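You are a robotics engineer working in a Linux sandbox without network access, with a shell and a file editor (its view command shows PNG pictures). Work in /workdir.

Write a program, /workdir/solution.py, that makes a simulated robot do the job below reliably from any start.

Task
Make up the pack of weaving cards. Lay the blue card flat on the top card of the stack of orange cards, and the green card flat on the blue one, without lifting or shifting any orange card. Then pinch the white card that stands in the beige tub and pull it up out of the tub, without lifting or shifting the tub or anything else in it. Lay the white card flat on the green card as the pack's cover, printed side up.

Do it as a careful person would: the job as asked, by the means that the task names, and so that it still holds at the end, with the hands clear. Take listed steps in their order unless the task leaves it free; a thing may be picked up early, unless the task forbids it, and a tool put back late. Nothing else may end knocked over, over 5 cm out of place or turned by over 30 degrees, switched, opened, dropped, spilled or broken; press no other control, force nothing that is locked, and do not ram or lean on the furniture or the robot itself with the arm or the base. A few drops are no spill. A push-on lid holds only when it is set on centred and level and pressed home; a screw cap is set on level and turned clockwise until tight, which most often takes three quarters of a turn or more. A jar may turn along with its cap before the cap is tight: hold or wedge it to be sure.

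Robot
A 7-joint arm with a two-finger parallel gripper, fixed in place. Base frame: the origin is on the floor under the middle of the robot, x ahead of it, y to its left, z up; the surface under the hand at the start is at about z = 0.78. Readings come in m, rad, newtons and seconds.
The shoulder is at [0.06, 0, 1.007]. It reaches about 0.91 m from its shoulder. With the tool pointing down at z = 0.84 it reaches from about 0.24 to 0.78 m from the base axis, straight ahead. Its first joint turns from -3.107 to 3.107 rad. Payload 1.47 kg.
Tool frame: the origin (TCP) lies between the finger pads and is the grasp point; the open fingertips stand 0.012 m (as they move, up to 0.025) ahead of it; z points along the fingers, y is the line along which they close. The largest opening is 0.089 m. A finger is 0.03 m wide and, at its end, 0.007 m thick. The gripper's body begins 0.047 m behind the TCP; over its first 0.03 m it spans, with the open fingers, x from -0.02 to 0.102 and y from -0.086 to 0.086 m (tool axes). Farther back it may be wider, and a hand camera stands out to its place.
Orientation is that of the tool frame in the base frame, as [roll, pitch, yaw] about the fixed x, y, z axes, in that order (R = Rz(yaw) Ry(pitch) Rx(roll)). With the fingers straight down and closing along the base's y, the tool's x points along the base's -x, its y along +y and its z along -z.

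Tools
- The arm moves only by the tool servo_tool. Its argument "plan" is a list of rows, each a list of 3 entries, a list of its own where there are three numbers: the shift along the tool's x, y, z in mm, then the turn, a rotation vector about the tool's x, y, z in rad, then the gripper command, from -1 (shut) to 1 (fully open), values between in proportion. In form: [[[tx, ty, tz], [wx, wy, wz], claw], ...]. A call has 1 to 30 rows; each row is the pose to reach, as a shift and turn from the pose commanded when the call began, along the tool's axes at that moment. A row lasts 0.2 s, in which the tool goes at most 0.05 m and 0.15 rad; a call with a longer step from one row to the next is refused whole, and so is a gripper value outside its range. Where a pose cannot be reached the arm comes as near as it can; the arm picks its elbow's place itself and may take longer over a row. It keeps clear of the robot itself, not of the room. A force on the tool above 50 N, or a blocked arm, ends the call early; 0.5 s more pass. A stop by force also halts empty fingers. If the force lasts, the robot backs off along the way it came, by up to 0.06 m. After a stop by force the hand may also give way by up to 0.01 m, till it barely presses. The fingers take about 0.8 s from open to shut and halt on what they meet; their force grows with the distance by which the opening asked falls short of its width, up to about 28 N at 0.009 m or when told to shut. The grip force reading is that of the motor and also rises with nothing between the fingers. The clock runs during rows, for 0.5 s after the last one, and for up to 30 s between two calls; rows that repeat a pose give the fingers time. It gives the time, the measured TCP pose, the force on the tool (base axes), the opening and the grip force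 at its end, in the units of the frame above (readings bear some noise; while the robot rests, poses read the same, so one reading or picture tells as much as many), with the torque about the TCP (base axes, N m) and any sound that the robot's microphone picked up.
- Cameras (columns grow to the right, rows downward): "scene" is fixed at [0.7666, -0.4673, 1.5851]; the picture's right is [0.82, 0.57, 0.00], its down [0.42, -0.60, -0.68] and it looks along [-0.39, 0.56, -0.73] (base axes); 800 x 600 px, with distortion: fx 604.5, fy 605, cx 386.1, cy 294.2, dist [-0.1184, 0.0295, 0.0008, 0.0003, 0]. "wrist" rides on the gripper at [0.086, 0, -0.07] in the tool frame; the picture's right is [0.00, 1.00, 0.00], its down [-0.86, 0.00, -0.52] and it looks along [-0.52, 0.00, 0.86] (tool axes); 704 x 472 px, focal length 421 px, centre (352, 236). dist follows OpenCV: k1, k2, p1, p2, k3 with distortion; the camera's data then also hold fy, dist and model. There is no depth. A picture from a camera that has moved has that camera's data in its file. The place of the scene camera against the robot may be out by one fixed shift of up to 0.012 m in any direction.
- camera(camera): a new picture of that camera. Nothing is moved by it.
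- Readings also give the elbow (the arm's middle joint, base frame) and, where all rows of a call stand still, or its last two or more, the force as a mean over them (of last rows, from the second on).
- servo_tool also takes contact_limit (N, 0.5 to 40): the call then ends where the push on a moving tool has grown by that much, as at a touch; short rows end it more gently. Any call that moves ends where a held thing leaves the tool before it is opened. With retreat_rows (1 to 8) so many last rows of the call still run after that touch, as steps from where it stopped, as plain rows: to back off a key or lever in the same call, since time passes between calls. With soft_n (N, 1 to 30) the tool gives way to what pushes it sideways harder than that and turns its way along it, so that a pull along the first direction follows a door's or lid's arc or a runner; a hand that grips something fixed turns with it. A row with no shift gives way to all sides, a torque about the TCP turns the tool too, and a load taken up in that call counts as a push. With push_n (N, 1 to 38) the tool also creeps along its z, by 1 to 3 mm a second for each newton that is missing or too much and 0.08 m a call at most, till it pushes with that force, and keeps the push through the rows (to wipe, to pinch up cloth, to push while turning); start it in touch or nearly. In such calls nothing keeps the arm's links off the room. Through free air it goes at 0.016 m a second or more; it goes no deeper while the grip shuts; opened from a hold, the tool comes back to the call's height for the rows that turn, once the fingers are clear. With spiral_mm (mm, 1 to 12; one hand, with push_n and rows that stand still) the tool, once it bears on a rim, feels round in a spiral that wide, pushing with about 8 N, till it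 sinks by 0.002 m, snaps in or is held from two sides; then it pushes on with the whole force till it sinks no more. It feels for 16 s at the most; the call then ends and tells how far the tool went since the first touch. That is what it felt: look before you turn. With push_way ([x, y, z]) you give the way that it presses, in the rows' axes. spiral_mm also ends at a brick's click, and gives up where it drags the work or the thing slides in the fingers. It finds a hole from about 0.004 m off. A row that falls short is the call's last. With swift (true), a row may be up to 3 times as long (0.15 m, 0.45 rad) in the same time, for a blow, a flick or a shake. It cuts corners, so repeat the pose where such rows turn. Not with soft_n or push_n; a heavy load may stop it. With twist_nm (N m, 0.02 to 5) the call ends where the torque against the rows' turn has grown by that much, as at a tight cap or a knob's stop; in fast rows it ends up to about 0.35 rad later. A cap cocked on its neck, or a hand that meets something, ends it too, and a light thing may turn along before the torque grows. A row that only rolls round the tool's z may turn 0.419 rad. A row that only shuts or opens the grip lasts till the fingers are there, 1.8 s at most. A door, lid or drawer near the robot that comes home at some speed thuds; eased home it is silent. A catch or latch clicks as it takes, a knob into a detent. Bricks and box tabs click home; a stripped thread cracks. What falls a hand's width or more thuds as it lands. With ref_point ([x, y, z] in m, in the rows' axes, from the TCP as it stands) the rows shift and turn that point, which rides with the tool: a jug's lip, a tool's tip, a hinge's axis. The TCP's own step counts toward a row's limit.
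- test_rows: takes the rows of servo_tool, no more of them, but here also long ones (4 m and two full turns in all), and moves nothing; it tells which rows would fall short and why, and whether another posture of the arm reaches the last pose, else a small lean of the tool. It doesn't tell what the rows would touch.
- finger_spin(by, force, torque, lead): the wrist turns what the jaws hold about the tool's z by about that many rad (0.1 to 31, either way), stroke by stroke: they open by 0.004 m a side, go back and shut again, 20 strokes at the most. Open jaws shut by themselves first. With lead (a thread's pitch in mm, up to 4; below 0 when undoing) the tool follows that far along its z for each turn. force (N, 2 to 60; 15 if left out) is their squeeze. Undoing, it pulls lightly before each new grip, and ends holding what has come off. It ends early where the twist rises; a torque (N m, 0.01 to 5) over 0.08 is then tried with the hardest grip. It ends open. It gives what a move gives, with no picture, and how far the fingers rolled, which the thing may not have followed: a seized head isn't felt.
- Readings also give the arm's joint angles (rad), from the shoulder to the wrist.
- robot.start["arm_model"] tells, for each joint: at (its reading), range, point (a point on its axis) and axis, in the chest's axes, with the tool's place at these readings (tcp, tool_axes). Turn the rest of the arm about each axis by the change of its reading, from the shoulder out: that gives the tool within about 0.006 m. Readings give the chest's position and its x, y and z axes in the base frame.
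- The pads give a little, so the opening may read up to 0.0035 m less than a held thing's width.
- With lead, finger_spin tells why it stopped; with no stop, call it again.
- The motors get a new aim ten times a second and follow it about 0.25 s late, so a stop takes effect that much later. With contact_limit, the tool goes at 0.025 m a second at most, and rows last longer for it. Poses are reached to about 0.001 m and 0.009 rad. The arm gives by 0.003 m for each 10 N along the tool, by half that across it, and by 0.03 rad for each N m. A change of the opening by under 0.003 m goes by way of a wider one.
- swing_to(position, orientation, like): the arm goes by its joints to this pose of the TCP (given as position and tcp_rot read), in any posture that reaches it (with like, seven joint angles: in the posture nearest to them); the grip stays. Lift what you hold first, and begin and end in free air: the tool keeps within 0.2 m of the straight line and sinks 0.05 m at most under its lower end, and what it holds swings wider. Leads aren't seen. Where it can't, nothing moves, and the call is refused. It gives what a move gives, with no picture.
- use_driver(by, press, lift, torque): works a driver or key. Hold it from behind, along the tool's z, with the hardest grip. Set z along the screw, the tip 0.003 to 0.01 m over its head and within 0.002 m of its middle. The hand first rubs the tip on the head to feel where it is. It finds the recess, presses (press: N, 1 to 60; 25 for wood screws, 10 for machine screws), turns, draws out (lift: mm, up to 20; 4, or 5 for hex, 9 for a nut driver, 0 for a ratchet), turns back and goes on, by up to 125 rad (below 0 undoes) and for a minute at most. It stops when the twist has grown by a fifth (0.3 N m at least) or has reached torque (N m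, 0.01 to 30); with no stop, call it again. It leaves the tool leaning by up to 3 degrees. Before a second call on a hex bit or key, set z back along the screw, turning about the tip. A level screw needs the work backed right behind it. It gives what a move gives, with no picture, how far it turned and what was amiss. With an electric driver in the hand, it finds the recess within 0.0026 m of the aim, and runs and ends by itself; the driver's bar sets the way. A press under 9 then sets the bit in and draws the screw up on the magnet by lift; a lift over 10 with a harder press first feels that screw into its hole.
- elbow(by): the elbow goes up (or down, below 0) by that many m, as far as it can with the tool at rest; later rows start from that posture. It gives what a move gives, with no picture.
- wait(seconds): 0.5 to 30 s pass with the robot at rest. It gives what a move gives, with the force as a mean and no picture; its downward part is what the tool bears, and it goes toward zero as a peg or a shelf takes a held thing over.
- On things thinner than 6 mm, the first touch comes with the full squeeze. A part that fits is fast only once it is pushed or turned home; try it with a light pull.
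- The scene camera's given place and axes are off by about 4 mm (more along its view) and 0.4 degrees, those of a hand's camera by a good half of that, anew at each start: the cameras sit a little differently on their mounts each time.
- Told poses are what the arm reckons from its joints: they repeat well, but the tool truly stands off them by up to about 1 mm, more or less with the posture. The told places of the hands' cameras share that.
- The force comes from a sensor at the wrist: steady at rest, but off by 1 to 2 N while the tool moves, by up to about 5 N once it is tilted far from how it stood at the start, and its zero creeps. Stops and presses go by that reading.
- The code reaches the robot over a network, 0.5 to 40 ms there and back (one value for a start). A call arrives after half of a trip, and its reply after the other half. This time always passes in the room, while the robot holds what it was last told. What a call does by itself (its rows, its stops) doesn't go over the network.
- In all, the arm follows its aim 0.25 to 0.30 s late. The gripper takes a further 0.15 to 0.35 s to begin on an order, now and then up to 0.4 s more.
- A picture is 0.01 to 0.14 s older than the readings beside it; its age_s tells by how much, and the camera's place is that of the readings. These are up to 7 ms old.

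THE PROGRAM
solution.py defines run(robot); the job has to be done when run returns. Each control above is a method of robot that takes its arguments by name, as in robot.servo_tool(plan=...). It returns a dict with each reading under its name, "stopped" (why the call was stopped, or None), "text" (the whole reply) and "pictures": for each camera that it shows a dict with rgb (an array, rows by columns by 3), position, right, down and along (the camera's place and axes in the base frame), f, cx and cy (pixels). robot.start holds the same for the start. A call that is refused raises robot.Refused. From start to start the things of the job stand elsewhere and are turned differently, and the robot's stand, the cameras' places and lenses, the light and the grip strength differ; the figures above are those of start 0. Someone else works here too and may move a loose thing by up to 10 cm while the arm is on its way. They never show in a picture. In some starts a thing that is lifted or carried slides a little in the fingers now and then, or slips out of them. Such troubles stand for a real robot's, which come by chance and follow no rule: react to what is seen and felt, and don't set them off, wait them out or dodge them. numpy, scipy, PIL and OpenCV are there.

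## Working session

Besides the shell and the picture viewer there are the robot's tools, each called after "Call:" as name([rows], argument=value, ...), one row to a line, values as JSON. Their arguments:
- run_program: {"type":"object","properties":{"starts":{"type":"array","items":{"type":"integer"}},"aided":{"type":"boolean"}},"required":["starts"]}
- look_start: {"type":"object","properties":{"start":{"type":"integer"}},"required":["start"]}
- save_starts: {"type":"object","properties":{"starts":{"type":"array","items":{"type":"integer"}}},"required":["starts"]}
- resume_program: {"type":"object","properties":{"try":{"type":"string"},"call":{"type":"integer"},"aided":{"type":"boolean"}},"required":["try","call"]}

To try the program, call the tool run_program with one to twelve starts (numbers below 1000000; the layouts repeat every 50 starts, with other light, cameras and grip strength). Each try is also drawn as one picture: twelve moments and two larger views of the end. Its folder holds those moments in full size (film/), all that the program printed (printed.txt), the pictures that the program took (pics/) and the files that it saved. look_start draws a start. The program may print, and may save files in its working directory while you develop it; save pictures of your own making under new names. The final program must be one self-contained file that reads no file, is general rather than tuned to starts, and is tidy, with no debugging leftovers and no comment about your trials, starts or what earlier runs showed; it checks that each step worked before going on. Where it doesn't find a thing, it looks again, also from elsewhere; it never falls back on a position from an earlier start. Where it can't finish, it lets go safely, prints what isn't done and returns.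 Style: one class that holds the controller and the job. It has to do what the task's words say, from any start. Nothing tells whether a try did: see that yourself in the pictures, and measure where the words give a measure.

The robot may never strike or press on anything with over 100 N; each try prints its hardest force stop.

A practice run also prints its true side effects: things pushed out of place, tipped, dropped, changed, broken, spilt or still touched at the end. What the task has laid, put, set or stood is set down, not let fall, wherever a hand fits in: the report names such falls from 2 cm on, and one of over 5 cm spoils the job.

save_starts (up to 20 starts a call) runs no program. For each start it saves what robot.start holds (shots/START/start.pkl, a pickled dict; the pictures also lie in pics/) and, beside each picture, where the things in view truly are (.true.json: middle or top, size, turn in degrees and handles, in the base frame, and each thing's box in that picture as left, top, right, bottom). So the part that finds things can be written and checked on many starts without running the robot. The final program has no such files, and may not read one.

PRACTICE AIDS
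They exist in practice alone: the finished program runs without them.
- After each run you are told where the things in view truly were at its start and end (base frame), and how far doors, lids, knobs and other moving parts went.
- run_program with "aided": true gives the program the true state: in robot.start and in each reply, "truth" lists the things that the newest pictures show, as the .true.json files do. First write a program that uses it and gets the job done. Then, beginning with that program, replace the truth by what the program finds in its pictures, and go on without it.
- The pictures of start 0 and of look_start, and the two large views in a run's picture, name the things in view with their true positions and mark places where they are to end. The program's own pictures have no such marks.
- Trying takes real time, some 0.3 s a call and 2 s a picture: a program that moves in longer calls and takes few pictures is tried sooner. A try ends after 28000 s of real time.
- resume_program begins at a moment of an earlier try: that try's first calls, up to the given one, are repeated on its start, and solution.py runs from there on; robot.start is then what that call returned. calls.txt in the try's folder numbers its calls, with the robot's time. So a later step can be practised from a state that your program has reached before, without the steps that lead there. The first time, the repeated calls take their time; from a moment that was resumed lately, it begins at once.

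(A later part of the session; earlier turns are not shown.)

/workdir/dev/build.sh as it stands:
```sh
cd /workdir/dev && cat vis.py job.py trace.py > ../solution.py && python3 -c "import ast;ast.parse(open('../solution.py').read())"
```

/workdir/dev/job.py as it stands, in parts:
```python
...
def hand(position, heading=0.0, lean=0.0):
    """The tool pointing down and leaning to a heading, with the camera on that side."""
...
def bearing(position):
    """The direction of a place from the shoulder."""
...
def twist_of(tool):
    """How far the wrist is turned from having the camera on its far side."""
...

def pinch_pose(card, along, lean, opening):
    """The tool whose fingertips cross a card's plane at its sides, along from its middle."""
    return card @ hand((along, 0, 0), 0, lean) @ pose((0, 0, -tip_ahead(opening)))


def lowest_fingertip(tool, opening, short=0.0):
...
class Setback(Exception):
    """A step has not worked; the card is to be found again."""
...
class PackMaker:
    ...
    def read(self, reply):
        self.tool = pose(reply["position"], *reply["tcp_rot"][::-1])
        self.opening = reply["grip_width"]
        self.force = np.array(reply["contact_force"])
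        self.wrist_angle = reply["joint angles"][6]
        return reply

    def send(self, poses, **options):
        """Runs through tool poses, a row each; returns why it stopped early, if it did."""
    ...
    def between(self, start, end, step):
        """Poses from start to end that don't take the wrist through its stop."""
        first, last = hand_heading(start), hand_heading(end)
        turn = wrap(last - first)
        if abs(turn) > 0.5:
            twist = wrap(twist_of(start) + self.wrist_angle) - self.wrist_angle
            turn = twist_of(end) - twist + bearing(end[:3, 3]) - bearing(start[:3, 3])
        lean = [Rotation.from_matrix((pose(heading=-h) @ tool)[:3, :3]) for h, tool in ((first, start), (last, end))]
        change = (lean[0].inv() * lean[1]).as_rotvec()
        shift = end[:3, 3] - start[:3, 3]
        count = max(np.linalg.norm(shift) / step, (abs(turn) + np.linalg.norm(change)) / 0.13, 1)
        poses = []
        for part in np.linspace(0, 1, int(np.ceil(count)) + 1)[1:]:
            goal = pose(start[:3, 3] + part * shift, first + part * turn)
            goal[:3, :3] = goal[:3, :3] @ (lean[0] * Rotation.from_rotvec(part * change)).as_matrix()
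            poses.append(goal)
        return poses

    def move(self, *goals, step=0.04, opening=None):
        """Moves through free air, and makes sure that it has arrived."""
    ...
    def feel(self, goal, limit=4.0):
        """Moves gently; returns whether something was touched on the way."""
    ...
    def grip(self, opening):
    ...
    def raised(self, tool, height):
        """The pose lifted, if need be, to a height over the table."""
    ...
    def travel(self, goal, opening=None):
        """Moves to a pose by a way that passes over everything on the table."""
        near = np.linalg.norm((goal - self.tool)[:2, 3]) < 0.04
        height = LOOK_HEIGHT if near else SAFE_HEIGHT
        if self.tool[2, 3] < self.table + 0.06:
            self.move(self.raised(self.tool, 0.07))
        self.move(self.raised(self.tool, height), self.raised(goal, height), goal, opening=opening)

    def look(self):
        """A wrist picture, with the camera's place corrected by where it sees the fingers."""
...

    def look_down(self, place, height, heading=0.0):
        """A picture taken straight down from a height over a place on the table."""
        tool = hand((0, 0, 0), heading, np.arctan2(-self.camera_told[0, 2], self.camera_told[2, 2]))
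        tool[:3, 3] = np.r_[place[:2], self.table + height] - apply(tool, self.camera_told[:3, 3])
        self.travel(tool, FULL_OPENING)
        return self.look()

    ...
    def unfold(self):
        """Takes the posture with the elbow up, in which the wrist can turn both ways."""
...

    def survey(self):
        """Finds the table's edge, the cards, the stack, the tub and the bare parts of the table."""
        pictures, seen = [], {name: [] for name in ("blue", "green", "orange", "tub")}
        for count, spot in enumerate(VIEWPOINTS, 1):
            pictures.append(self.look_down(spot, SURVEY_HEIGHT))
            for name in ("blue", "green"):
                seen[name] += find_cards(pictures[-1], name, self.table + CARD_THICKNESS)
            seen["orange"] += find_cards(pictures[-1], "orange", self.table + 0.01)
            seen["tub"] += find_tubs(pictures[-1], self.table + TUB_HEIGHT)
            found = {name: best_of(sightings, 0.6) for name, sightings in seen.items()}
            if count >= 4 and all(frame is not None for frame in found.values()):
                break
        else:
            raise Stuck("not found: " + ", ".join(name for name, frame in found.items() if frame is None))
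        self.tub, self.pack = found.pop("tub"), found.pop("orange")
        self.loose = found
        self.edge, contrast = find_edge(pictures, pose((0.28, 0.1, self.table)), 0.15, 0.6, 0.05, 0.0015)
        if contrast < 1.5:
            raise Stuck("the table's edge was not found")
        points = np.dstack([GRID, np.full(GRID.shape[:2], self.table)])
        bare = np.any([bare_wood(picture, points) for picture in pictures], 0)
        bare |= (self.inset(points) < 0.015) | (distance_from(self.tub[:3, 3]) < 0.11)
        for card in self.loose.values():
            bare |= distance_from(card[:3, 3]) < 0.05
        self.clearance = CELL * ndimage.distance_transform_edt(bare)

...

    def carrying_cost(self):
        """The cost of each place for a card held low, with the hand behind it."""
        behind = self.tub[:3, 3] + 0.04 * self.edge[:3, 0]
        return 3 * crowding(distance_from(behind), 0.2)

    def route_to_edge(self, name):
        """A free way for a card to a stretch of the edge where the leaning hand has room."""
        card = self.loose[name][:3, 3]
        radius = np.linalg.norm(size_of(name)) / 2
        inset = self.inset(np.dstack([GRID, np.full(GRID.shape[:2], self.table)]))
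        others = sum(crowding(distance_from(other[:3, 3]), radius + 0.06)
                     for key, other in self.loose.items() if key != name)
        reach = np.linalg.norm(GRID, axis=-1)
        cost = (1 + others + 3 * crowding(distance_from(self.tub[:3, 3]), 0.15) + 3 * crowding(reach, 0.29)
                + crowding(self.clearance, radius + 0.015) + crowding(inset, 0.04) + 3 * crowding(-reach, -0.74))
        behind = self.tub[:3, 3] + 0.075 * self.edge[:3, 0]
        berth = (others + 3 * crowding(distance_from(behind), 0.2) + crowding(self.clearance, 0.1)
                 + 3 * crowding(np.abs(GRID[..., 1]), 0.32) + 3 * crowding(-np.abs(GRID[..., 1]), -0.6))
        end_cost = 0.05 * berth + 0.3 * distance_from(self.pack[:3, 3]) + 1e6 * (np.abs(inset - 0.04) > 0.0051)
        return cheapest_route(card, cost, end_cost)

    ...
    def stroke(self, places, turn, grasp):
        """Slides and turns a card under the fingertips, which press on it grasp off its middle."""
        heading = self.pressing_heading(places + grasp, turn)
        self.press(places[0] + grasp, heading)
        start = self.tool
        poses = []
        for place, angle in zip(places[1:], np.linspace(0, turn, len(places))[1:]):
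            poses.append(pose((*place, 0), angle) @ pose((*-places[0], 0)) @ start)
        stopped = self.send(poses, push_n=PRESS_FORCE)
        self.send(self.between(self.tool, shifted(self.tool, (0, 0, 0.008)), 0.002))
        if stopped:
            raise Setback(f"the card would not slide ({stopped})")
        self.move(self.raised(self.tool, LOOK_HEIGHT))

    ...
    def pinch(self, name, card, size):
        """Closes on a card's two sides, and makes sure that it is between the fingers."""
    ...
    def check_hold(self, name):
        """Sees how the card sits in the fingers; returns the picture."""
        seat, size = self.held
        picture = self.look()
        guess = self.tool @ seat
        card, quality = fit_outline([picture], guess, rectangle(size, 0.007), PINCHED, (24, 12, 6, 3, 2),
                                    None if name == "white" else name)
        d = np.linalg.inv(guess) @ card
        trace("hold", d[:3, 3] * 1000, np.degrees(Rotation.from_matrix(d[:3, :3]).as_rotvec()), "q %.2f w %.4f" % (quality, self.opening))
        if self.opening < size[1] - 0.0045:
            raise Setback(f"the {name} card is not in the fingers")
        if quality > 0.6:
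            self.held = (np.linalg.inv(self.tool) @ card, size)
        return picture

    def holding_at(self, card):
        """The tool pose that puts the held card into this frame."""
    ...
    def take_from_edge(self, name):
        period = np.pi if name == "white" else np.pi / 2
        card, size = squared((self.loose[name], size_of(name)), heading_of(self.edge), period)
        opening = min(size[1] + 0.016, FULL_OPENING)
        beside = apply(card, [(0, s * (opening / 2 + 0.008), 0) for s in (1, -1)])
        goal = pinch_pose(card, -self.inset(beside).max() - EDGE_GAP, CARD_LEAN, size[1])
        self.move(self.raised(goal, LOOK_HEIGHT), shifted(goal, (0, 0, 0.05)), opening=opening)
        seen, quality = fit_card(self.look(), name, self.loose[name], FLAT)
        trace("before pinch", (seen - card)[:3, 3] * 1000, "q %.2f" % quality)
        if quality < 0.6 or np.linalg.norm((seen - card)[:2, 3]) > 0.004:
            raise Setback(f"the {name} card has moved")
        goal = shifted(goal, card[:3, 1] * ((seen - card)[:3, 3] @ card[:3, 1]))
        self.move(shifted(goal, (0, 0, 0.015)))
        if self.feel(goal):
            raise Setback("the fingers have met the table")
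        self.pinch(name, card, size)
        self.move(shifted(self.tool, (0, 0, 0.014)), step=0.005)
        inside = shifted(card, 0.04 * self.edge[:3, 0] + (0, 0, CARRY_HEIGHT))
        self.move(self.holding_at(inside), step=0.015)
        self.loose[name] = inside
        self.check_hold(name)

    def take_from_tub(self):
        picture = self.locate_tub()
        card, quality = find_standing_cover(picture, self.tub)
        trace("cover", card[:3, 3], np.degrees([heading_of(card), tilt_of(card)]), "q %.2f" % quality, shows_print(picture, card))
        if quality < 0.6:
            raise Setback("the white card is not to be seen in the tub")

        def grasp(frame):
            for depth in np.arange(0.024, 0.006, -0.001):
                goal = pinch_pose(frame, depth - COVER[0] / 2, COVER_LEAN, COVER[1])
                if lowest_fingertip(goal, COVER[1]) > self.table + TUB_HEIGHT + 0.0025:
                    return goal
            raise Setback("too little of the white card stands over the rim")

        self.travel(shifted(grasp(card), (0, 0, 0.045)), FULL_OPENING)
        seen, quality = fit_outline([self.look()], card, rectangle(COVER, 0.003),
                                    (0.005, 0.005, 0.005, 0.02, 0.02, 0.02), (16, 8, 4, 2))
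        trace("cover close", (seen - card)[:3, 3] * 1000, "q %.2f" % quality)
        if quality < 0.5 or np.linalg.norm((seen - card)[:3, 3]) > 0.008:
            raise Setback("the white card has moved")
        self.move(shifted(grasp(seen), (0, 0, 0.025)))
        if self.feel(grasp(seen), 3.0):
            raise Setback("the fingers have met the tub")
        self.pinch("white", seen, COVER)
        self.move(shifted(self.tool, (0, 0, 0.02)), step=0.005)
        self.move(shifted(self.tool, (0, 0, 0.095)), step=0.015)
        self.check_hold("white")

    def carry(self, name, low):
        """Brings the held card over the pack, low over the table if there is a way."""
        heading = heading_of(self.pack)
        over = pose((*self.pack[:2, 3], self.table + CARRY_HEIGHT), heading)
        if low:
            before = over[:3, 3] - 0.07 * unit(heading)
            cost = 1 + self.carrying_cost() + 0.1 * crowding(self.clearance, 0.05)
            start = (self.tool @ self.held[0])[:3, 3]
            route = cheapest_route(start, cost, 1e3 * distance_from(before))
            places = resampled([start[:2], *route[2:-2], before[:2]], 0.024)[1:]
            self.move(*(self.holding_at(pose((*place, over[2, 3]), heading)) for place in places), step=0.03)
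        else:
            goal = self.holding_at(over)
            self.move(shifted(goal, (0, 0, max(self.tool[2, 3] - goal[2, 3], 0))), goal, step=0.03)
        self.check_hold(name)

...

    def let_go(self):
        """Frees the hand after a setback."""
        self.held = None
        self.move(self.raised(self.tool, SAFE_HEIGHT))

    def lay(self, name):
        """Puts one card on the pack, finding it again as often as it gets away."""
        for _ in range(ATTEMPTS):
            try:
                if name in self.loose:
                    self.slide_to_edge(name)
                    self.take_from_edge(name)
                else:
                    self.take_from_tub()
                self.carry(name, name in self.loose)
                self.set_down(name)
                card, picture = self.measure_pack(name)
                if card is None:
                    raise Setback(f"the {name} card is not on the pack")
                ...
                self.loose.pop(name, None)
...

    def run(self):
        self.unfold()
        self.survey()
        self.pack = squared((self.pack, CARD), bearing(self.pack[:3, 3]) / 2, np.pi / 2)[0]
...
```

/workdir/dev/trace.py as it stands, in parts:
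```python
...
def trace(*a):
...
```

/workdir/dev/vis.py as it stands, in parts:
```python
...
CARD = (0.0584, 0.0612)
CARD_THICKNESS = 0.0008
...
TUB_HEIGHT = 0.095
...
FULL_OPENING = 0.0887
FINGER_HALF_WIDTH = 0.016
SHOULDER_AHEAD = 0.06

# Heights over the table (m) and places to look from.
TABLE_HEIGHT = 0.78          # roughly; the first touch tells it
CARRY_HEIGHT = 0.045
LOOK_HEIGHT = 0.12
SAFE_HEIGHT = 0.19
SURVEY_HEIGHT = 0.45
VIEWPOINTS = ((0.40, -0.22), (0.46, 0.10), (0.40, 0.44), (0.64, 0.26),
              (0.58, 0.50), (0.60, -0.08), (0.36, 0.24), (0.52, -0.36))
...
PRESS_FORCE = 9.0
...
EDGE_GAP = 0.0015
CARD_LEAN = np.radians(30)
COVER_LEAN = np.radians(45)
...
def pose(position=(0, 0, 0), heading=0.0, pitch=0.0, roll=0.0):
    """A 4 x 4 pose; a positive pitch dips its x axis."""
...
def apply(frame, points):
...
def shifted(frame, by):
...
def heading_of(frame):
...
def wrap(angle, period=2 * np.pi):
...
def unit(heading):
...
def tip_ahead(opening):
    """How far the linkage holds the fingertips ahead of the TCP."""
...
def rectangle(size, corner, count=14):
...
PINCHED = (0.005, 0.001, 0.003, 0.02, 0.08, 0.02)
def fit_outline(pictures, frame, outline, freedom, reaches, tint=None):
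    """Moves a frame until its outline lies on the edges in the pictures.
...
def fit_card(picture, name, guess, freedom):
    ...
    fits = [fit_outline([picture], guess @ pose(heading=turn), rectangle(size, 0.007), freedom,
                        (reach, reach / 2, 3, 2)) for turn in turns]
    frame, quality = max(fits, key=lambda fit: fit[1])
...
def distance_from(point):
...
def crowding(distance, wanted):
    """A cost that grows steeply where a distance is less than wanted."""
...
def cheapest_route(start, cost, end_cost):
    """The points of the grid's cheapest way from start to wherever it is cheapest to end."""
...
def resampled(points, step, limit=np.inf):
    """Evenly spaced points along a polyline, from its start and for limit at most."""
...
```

```bash
cd /workdir/dev && python3 - <<'E'
s=open('job.py').read()
def rep(a,b,n=1):
    global s
    assert s.count(a)>=1,a
    s=s.replace(a,b)
rep('''def pinch_pose(card, along, lean, opening):
    """The tool whose fingertips cross a card's plane at its sides, along from its middle."""
    return card @ hand((along, 0, 0), 0, lean) @ pose((0, 0, -tip_ahead(opening)))
''','''def pinch_pose(card, along, lean, opening, deeper=0.0):
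    """The tool whose fingertips cross a card's plane at its sides, along from its middle."""
    return card @ hand((along, 0, 0), 0, lean) @ pose((-deeper, 0, -tip_ahead(opening)))
''')
rep('''        self.wrist_angle = reply["joint angles"][6]
''','''        self.joints = reply["joint angles"]
''')
rep("wrap(twist_of(start) + self.wrist_angle) - self.wrist_angle","wrap(twist_of(start) + self.joints[6]) - self.joints[6]")
rep('''        self.move(self.raised(self.tool, height), self.raised(goal, height), goal, opening=opening)
''','''        try:
            self.move(self.raised(self.tool, height), self.raised(goal, height), opening=opening)
        except Setback:
            self.swing(goal)
        self.move(goal)

    def swing(self, goal):
        """Goes high over a pose in the plain posture: elbow up, and the wrist free to turn both ways."""
        goal = self.raised(goal, SWING_HEIGHT)
        if self.tool[2, 3] < self.table + SWING_HEIGHT - 0.04:
            self.send(self.between(self.tool, self.raised(self.tool, SWING_HEIGHT), 0.04))
        plain = [float(bearing(goal[:3, 3])), 0, 0, 2, 0, 1, float(-twist_of(goal))]
        try:
            self.read(self.robot.swing_to(position=goal[:3, 3].tolist(), like=plain,
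                                          orientation=Rotation.from_matrix(goal[:3, :3]).as_euler("xyz").tolist()))
        except self.robot.Refused as refusal:
            raise Setback(f"the hand cannot get there ({refusal})") from refusal
''')
a=s.index('    def look_down');b=s.index('    def survey')
s=s[:a]+'''    def viewpoint(self, place, height, heading=0.0):
        """The pose that aims the camera at a place on the table, as steeply as the arm has room for."""
        upright = np.arctan2(-self.camera_told[0, 2], self.camera_told[2, 2])
        for lean in np.linspace(upright, 0, 11):
            tool = hand((0, 0, 0), heading, lean)
            camera = tool @ self.camera_told
            tool[:3, 3] = np.r_[place[:2], self.table] + camera[:3, 2] * height / camera[2, 2] - camera[:3, 3]
            wrist = apply(tool, (0, 0, -WRIST_BEHIND))
            if np.hypot(wrist[0] - SHOULDER_AHEAD, wrist[1]) > 0.3:
                break
        return tool

    def look_down(self, place, height, heading=0.0):
        self.travel(self.viewpoint(place, height, heading), FULL_OPENING)
        return self.look()

    # --------------------------------------------------------- finding things

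'''+s[b:]
rep('''        self.unfold()
''','''        self.swing(self.viewpoint(VIEWPOINTS[0], SURVEY_HEIGHT))
''')
rep('''        guess = self.tool @ seat
        card, quality = fit_outline([picture], guess, rectangle(size, 0.007), PINCHED, (24, 12, 6, 3, 2),
                                    None if name == "white" else name)
''','''        guess, tint = self.tool @ seat, None if name == "white" else name
        card, quality = max((fit_outline([picture], guess, rectangle(size, 0.007), PINCHED, reaches, tint)
                             for reaches in ((6, 3, 2), (14, 6, 3, 2), (30, 14, 6, 3, 2))), key=lambda fit: fit[1])
''')
rep("CARD_LEAN, size[1])\n","CARD_LEAN, size[1], 0.004)\n")
rep('''        self.move(self.raised(goal, LOOK_HEIGHT), shifted(goal, (0, 0, 0.05)), opening=opening)
''','''        if abs(self.joints[2]) > 1.2:
            self.swing(goal)
        self.travel(self.raised(goal, LOOK_HEIGHT), opening)
        self.move(shifted(goal, (0, 0, 0.05)))
''')
rep('''        self.move(shifted(goal, (0, 0, 0.015)))
        if self.feel(goal):
            raise Setback("the fingers have met the table")
        self.pinch(name, card, size)
        self.move(shifted(self.tool, (0, 0, 0.014)), step=0.005)
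''','''        self.move(shifted(goal, (0, 0, 0.018)))
        if self.feel(goal):
            raise Setback("the fingers have met the table")
        self.pinch(name, card, size)
        self.move(shifted(self.tool, (0, 0, 0.018)), step=0.005)
''')
rep('''        self.travel(shifted(grasp(card), (0, 0, 0.045)), FULL_OPENING)
''','''        if abs(self.joints[2]) > 1.2 or abs(twist_of(grasp(card))) > 2.5:
            self.swing(grasp(card))
        self.travel(shifted(grasp(card), (0, 0, 0.045)), FULL_OPENING)
''')
a=s.index('    def carry(self');b=s.index('    def let_go')
s=s[:a]+'''    def carry(self, name):
        """Brings the held card up to the pack, level and low over the table."""
        heading = heading_of(self.pack)
        start = (self.tool @ self.held[0])[:3, 3]
        before = self.pack[:2, 3] - (0 if name == "white" else 0.07) * unit(heading)[:2]
        behind = self.tub[:3, 3] + 0.04 * unit(heading)
        cost = 1 + 0.1 * crowding(self.clearance, 0.05)
        high = start[2] > self.table + TUB_HEIGHT
        route = cheapest_route(start, cost + (not high) * 3 * crowding(distance_from(behind), 0.2), 1e3 * distance_from(before))
        places = resampled([start[:2], *route[2:-2], before], 0.024)[1:]
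        goals = [self.holding_at(pose((*place, self.table + CARRY_HEIGHT), heading)) for place in places]
        if high:
            blocked = np.flatnonzero(np.linalg.norm(places[:-1] - behind[:2], axis=1) < 0.2)
            goals = goals[blocked[-1] + 1 if len(blocked) else 0:]
            goals.insert(0, self.raised(goals[0], self.tool[2, 3] - self.table))
        self.move(*goals, step=0.03)
        self.check_hold(name)

    def laying_pose(self):
        """The tool that rests the held card's front on the pack, with the fingers clear of the pack."""
        straddles = self.held[1][1] > max(CARD) + 0.01
        floor = self.table + 0.004 if straddles else self.pack[2, 3] + 0.0005
        for dip in np.radians(np.arange(0, 16, 0.5)):
            card = self.pack @ pose((CARD[0] / 2, 0, CARD_THICKNESS + 0.0007), 0, dip) @ pose((-CARD[0] / 2, 0, 0))
            goal = self.holding_at(card)
            if lowest_fingertip(goal, self.opening, 0 if straddles else 0.002) > floor:
                break
        trace("dip %.1f" % np.degrees(dip))
        return goal

    def set_down(self, name):
        self.move(shifted(self.laying_pose(), (0, 0, 0.012)), step=0.02)
        self.check_hold(name)
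        goal = self.laying_pose()
        touched = self.feel(goal, 2.5)
        trace("down", touched, (self.tool - goal)[:3, 3] * 1000, self.force, self.joints)
        width, self.held = self.held[1][1], None
        self.grip(min(width + 0.014, FULL_OPENING))
        self.move(shifted(self.tool, (0, 0, 0.025)), step=0.008)

'''+s[b:]
rep("self.carry(name, name in self.loose)","self.carry(name)")
a=s.index('    def carrying_cost');b=s.index('    def route_to_edge')
s=s[:a]+s[b:]
rep('''        if stopped:
            raise Setback(f"the card would not slide ({stopped})")
''','')
rep("stopped = self.send(poses, push_n=PRESS_FORCE)","self.send(poses, push_n=PRESS_FORCE)")
open('job.py','w').write(s)
s=open('vis.py').read()
rep("SHOULDER_AHEAD = 0.06\n","SHOULDER_AHEAD = 0.06\nWRIST_BEHIND = 0.27\n")
rep("SAFE_HEIGHT = 0.19\n","SAFE_HEIGHT = 0.19\nSWING_HEIGHT = 0.25\n")
rep("CARD_LEAN = np.radians(30)","CARD_LEAN = np.radians(38)")
rep('''                        (reach, reach / 2, 3, 2)) for turn in turns]''','''                        (reach, reach / 2, 3, 2), name if name in ("blue", "green") else None) for turn in turns]''')
open('vis.py','w').write(s)
E
sh build.sh; python3 t_v.py | grep -v "tub s\|edge \|cover" | cut -c1-200 | head -12
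```

```text
start 1
  blue s0(0.9 1.2 0.8|0 q0.93) s1(1.0 0.5 0.8|0 q1.00) s2(0.6 1.2 0.8|0 q0.98) tub(3.1 1.8 0.8|0 q0.32) blue(-0.1 -0.1 0.8|0 q0.98) green(-23.7 -10.2 0.8|2 q0.02)
  green s1(0.9 0.5 0.8|0 q1.00) tub(0.4 0.5 0.8|0 q1.00) blue(-0.2 0.1 0.8|0 q1.00) green(-0.2 -0.2 0.8|0 q1.00)
  orange s1(-10.8 -0.5 1.0|1 q0.62) stack(-0.9 -0.4 1.2|-0 q0.95)
start 2
  blue s0(2.0 1.2 0.8|-0 q1.00) s1(1.9 1.1 0.8|-0 q1.00) s2(1.5 1.4 0.8|-0 q1.00) blue(1.0 1.0 0.8|-0 q1.00) green(0.9 1.1 0.8|-0 q1.00)
  green s1(2.0 0.9 0.8|-0 q1.00) s2(1.9 1.4 0.8|-0 q1.00) tub(1.6 1.7 0.8|-0 q1.00) blue(-4.6 19.0 0.8|89 q0.08) green(1.0 1.0 0.8|-0 q1.00)
  orange stack(0.8 1.1 1.8|-0 q0.98)
start 4
  blue s0(-1.1 -3.2 0.8|-0 q1.00) s1(-242.3 -231.8 0.8|-25 q0.21) s1(-1.6 -2.9 0.8|-0 q1.00) s2(-2.7 -2.9 0.8|-0 q1.00) tub(-1.9 -2.5 0.8|-0 q1.00) blue(-1.1 -2.3 0.8|-0 q1.00) edge(-223.6 13.4 0.8|68
  green s0(-1.2 -3.2 0.8|0 q1.00) s1(-1.7 -2.7 0.8|0 q1.00) s2(-2.3 -2.6 0.8|1 q1.00) blue(-2.4 1.5 0.8|0 q0.51) green(-1.2 -2.1 0.8|0 q1.00) edge(-0.3 -3.0 0.8|1 q1.00)
  orange stack(-1.0 -2.6 1.2|-0 q0.96)
```

Call:
run_program(starts=[1,2,5,8,19,38])

```text
start 1: the program ran to its end; ended at 155 s after 93 calls; force stops 0; side effects: blank blue is still touched; stock card doesn't lie flat; picture: runs/017_start1/film.png
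truly, at the start (base frame, m): blue card blank middle [0.392, 0.12, 0.78], turned -155.0 degrees; weaving card middle [0.749, 0.271, 0.789], turned -83.0 degrees; green card blank middle [0.299, 0.2, 0.78], turned -175.0 degrees; pasteboard stock card middle [0.476, 0.259, 0.845], turned -167.0 degrees; waste tub middle [0.45, 0.253, 0.828], turned 103.0 degrees; brass bead bangle middle [0.45, 0.253, 0.787], turned 103.0 degrees; threading chart middle [0.633, 0.32, 0.78], its own corners [[0.577, 0.41, 0.78], [0.571, 0.234, 0.78], [0.689, 0.23, 0.78], [0.695, 0.406, 0.78]], 100% lying open; bead box lid middle [0.671, 0.123, 0.805], turned to -0.0 degrees (shut 0.0, open 170.0); red bead box middle [0.671, 0.12, 0.792], turned -91.0 degrees; lace bobbin bag middle [0.679, 0.467, 0.789], turned -90.0 degrees; weaving card middle [0.749, 0.271, 0.789], turned -83.0 degrees; weaving card middle [0.749, 0.272, 0.788], turned -83.0 degrees; weaving card middle [0.75, 0.271, 0.787], turned -84.0 degrees
truly, at the end (base frame, m): blue card blank middle [0.725, 0.268, 0.835], turned -173.0 degrees; weaving card middle [0.749, 0.271, 0.789], turned -83.0 degrees; green card blank middle [0.299, 0.2, 0.78], turned -175.0 degrees; pasteboard stock card middle [0.476, 0.259, 0.845], turned -167.0 degrees; waste tub middle [0.45, 0.253, 0.828], turned 103.0 degrees; weaving card middle [0.749, 0.271, 0.789], turned -83.0 degrees; weaving card middle [0.749, 0.272, 0.788], turned -83.0 degrees; weaving card middle [0.75, 0.271, 0.787], turned -84.0 degrees; weaving card middle [0.75, 0.271, 0.786], turned -83.0 degrees; weaving card middle [0.75, 0.27, 0.785], turned -84.0 degrees; weaving card middle [0.751, 0.27, 0.784], turned -83.0 degrees; weaving card middle [0.751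, 0.27, 0.784], turned -83.0 degrees; weaving card middle [0.752, 0.27, 0.783], turned -80.0 degrees; weaving card middle [0.752, 0.269, 0.782], turned -81.0 degrees; weaving card middle [0.753, 0.269, 0.781], turned -77.0 degrees; weaving card middle [0.753, 0.269, 0.78], turned -73.0 degrees
truly, parts that move: bead box lid turns from 0 (shut) to 170 (open) degrees: -0 at the start, -0 to -0 on the way, -0 at the end
blue card: the hand has not arrived (out of reach)
stuck the hand has not arrived (out of reach)

start 2: the program ran to its end; ended at 252 s after 166 calls; force stops 0; side effects: none; picture: runs/017_start2/film.png
truly, at the start (base frame, m): blue card blank middle [0.495, 0.203, 0.78], turned -42.0 degrees; weaving card middle [0.799, 0.221, 0.789], turned -83.0 degrees; green card blank middle [0.566, 0.032, 0.78], turned 104.0 degrees; pasteboard stock card middle [0.504, -0.138, 0.845], turned 139.0 degrees; waste tub middle [0.484, -0.12, 0.828], turned 49.0 degrees
truly, at the end (base frame, m): pasteboard stock card middle [0.799, 0.22, 0.792], turned 7.0 degrees; waste tub middle [0.484, -0.12, 0.828], turned 49.0 degrees; weaving card middle [0.803, 0.219, 0.781], turned -77.0 degrees; threading chart middle [0.683, 0.27, 0.78], its own corners [[0.627, 0.36, 0.78], [0.621, 0.184, 0.78], [0.739, 0.18, 0.78], [0.745, 0.356, 0.78]], 100% lying open; bead box lid middle [0.721, 0.073, 0.805], turned to -0.0 degrees (shut 0.0, open 170.0); clear seed bead bag middle [0.832, 0.132, 0.783], turned -90.0 degrees; drop spindle middle [0.82, 0.429, 0.796], turned -13.0 degrees; old shell piece bag middle [0.836, 0.323, 0.786], turned -90.0 degrees; red bead box middle [0.721, 0.07, 0.792], turned -91.0 degrees; green bead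 bag middle [0.905, 0.229, 0.786], turned -90.0 degrees; amber bead bag middle [0.908, 0.176, 0.786], turned -90.0 degrees; gold bugle bead bag middle [0.83, 0.066, 0.783], turned -90.0 degrees; lace bobbin bag middle [0.729, 0.417, 0.789], turned -90.0 degrees; shell disc bag middle [0.921, 0.094, 0.784], turned -90.0 degrees; bag of spare bags middle [0.909, 0.359, 0.782], turned -90.0 degrees; dark seed bead bag middle [0.94, 0.324, 0.783], turned -90.0 degrees
truly, parts that move: bead box lid turns from 0 (shut) to 170 (open) degrees: -0 at the start, -0 to -0 on the way, -0 at the end; bead scale tare button slides from 0 (shut) to 2 (open) mm: -0 at the start, -0 to -0 on the way, -0 at the end

start 5: the program ran to its end; ended at 225 s after 157 calls; force stops 0; side effects: none; picture: runs/017_start5/film.png
truly, at the start (base frame, m): blue card blank middle [0.433, 0.568, 0.78], turned -9.0 degrees; weaving card middle [0.749, 0.271, 0.789], turned -83.0 degrees; green card blank middle [0.482, 0.219, 0.78], turned -142.0 degrees; pasteboard stock card middle [0.345, -0.035, 0.845], turned 1.0 degrees; waste tub middle [0.372, -0.034, 0.828], turned -89.0 degrees
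truly, at the end (base frame, m): pasteboard stock card middle [0.749, 0.27, 0.792], turned 7.0 degrees; waste tub middle [0.372, -0.034, 0.828], turned -89.0 degrees; threading chart middle [0.633, 0.32, 0.78], its own corners [[0.577, 0.41, 0.78], [0.571, 0.234, 0.78], [0.689, 0.23, 0.78], [0.695, 0.406, 0.78]], 100% lying open; bead box lid middle [0.671, 0.123, 0.805], turned to -0.0 degrees (shut 0.0, open 170.0); clear seed bead bag middle [0.782, 0.182, 0.783], turned -90.0 degrees; drop spindle middle [0.77, 0.479, 0.796], turned -13.0 degrees; old shell piece bag middle [0.786, 0.373, 0.786], turned -90.0 degrees; red bead box middle [0.671, 0.12, 0.792], turned -92.0 degrees; green bead bag middle [0.855, 0.279, 0.786], turned -90.0 degrees; amber bead bag middle [0.858, 0.226, 0.786], turned -90.0 degrees; gold bugle bead bag middle [0.78, 0.116, 0.783], turned -90.0 degrees; lace bobbin bag middle [0.679, 0.467, 0.789], turned -90.0 degrees; shell disc bag middle [0.871, 0.144, 0.784], turned -90.0 degrees; bag of spare bags middle [0.859, 0.409, 0.782], turned -90.0 degrees; dark seed bead bag middle [0.89, 0.374, 0.783], turned -90.0 degrees; old card packet middle [0.794, 0.466, 0.782], turned -90.0 degrees
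truly, parts that move: bead scale tare button slides from 0 (shut) to 2 (open) mm: -0 at the start, -0 to -0 on the way, -0 at the end; bead box lid turns from 0 (shut) to 170 (open) degrees: -0 at the start, -0 to -0 on the way, -0 at the end

start 8: the program ran to its end; ended at 298 s after 190 calls; force stops 0; side effects: none; picture: runs/017_start8/film.png
truly, at the start (base frame, m): blue card blank middle [0.402, 0.369, 0.78], turned -162.0 degrees; weaving card middle [0.749, 0.221, 0.789], turned -83.0 degrees; green card blank middle [0.306, -0.036, 0.78], turned 120.0 degrees; pasteboard stock card middle [0.471, 0.11, 0.845], turned 142.0 degrees; waste tub middle [0.45, 0.126, 0.828], turned 52.0 degrees; brass bead bangle middle [0.45, 0.126, 0.787], turned 52.0 degrees; bead box lid middle [0.671, 0.073, 0.805], turned to -0.0 degrees (shut 0.0, open 170.0); red bead box middle [0.671, 0.07, 0.792], turned -91.0 degrees; threading chart middle [0.633, 0.27, 0.78], its own corners [[0.577, 0.36, 0.78], [0.571, 0.184, 0.78], [0.689, 0.18, 0.78], [0.695, 0.356, 0.78]], 100% lying open; weaving card middle [0.749, 0.221, 0.789], turned -83.0 degrees; weaving card middle [0.749, 0.222, 0.788], turned -83.0 degrees; weaving card middle [0.75, 0.221, 0.787], turned -84.0 degrees; weaving card middle [0.75, 0.221, 0.786], turned -83.0 degrees; weaving card middle [0.75, 0.22, 0.785], turned -84.0 degrees; weaving card middle [0.751, 0.22, 0.784], turned -83.0 degrees; weaving card middle [0.752, 0.22, 0.783], turned -80.0 degrees
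truly, at the end (base frame, m): pasteboard stock card middle [0.75, 0.222, 0.792], turned 7.0 degrees; waste tub middle [0.45, 0.126, 0.828], turned 52.0 degrees; threading chart middle [0.633, 0.27, 0.78], its own corners [[0.577, 0.36, 0.78], [0.571, 0.184, 0.78], [0.689, 0.18, 0.78], [0.695, 0.356, 0.78]], 100% lying open; bead box lid middle [0.671, 0.073, 0.805], turned to -0.0 degrees (shut 0.0, open 170.0); clear seed bead bag middle [0.782, 0.132, 0.783], turned -90.0 degrees; drop spindle middle [0.779, 0.427, 0.796], turned -17.0 degrees; old shell piece bag middle [0.787, 0.323, 0.786], turned -90.0 degrees; red bead box middle [0.671, 0.07, 0.792], turned -91.0 degrees; green bead bag middle [0.855, 0.229, 0.786], turned -90.0 degrees; amber bead bag middle [0.858, 0.176, 0.786], turned -90.0 degrees; gold bugle bead bag middle [0.78, 0.066, 0.783], turned -90.0 degrees; lace bobbin bag middle [0.679, 0.417, 0.789], turned -90.0 degrees; shell disc bag middle [0.871, 0.094, 0.784], turned -90.0 degrees; bag of spare bags middle [0.859, 0.359, 0.782], turned -90.0 degrees; dark seed bead bag middle [0.89, 0.324, 0.783], turned -90.0 degrees; old card packet middle [0.794, 0.416, 0.782], turned -90.0 degrees
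truly, parts that move: bead box lid turns from 0 (shut) to 170 (open) degrees: -0 at the start, -0 to -0 on the way, -0 at the end; bead scale tare button slides from 0 (shut) to 2 (open) mm: -0 at the start, -0 to -0 on the way, -0 at the end

start 19: the program ran to its end; ended at 286 s after 190 calls; force stops 0; side effects: none; picture: runs/017_start19/film.png
truly, at the start (base frame, m): blue card blank middle [0.276, 0.362, 0.78], turned -29.0 degrees; weaving card middle [0.699, 0.221, 0.789], turned -83.0 degrees; green card blank middle [0.356, 0.012, 0.78], turned -59.0 degrees; pasteboard stock card middle [0.302, -0.139, 0.845], turned 150.0 degrees; waste tub middle [0.279, -0.126, 0.828], turned 60.0 degrees; threading chart middle [0.583, 0.27, 0.78], its own corners [[0.527, 0.36, 0.78], [0.521, 0.185, 0.78], [0.639, 0.18, 0.78], [0.645, 0.356, 0.78]], 100% lying open; lace bobbin bag middle [0.629, 0.417, 0.789], turned -90.0 degrees; drop spindle middle [0.72, 0.429, 0.796], turned -13.0 degrees; weaving card middle [0.699, 0.221, 0.789], turned -83.0 degrees; weaving card middle [0.699, 0.222, 0.788], turned -83.0 degrees; weaving card middle [0.701, 0.22, 0.784], turned -82.0 degrees; weaving card middle [0.702, 0.22, 0.783], turned -80.0 degrees; weaving card middle [0.703, 0.219, 0.781], turned -77.0 degrees; weaving card middle [0.703, 0.219, 0.78], turned -73.0 degrees; bead box lid middle [0.621, 0.073, 0.805], turned to -0.0 degrees (shut 0.0, open 170.0); old shell piece bag middle [0.736, 0.323, 0.786], turned -90.0 degrees
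truly, at the end (base frame, m): pasteboard stock card middle [0.698, 0.221, 0.792], turned 7.0 degrees; waste tub middle [0.279, -0.126, 0.828], turned 60.0 degrees; threading chart middle [0.583, 0.27, 0.78], its own corners [[0.527, 0.36, 0.78], [0.521, 0.185, 0.78], [0.639, 0.18, 0.78], [0.645, 0.356, 0.78]], 100% lying open; bead box lid middle [0.621, 0.073, 0.805], turned to -0.0 degrees (shut 0.0, open 170.0); clear seed bead bag middle [0.732, 0.132, 0.783], turned -90.0 degrees; drop spindle middle [0.72, 0.429, 0.796], turned -13.0 degrees; red bead box middle [0.621, 0.07, 0.792], turned -91.0 degrees; old shell piece bag middle [0.736, 0.323, 0.786], turned -90.0 degrees; green bead bag middle [0.805, 0.229, 0.786], turned -90.0 degrees; amber bead bag middle [0.807, 0.176, 0.786], turned -90.0 degrees; gold bugle bead bag middle [0.73, 0.066, 0.783], turned -90.0 degrees; lace bobbin bag middle [0.629, 0.417, 0.789], turned -90.0 degrees; shell disc bag middle [0.821, 0.094, 0.784], turned -90.0 degrees; bag of spare bags middle [0.809, 0.359, 0.782], turned -90.0 degrees; dark seed bead bag middle [0.84, 0.324, 0.783], turned -90.0 degrees; old card packet middle [0.744, 0.416, 0.782], turned -90.0 degrees
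truly, parts that move: bead box lid turns from 0 (shut) to 170 (open) degrees: -0 at the start, -0 to -0 on the way, -0 at the end; bead scale tare button slides from 0 (shut) to 2 (open) mm: -0 at the start, -0 to -0 on the way, -0 at the end
white card: the hand cannot get there (it found no way there; nothing moved)

start 38: the program ran to its end; ended at 209 s after 147 calls; force stops 0; side effects: none; picture: runs/017_start38/film.png
truly, at the start (base frame, m): blue card blank middle [0.413, 0.233, 0.78], turned -63.0 degrees; weaving card middle [0.699, 0.271, 0.789], turned -83.0 degrees; green card blank middle [0.296, 0.273, 0.78], turned -89.0 degrees; pasteboard stock card middle [0.307, 0.054, 0.838], turned 34.0 degrees; waste tub middle [0.317, 0.061, 0.828], turned -54.0 degrees; brass bead bangle middle [0.317, 0.061, 0.787], turned -54.0 degrees; bead box lid middle [0.621, 0.123, 0.805], turned to -0.0 degrees (shut 0.0, open 170.0); red bead box middle [0.621, 0.12, 0.792], turned -91.0 degrees
truly, at the end (base frame, m): pasteboard stock card middle [0.699, 0.27, 0.792], turned 7.0 degrees; waste tub middle [0.317, 0.061, 0.828], turned -54.0 degrees; weaving card middle [0.703, 0.269, 0.78], turned -73.0 degrees; threading chart middle [0.583, 0.32, 0.78], its own corners [[0.527, 0.41, 0.78], [0.521, 0.234, 0.78], [0.639, 0.23, 0.78], [0.645, 0.406, 0.78]], 100% lying open; bead box lid middle [0.621, 0.123, 0.805], turned to -0.0 degrees (shut 0.0, open 170.0); clear seed bead bag middle [0.732, 0.182, 0.783], turned -90.0 degrees; red bead box middle [0.621, 0.12, 0.792], turned -91.0 degrees; drop spindle middle [0.72, 0.479, 0.796], turned -13.0 degrees; old shell piece bag middle [0.736, 0.373, 0.786], turned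 -90.0 degrees; green bead bag middle [0.805, 0.279, 0.786], turned -90.0 degrees; amber bead bag middle [0.808, 0.226, 0.786], turned -90.0 degrees; gold bugle bead bag middle [0.73, 0.116, 0.783], turned -90.0 degrees; lace bobbin bag middle [0.629, 0.467, 0.789], turned -90.0 degrees; shell disc bag middle [0.821, 0.144, 0.784], turned -90.0 degrees; bag of spare bags middle [0.809, 0.409, 0.782], turned -90.0 degrees; dark seed bead bag middle [0.84, 0.374, 0.783], turned -90.0 degrees
truly, parts that move: bead box lid turns from 0 (shut) to 170 (open) degrees: -0 at the start, -0 to -0 on the way, -0 at the end; bead scale tare button slides from 0 (shut) to 2 (open) mm: -0 at the start, -0 to -0 on the way, -0 at the end
```

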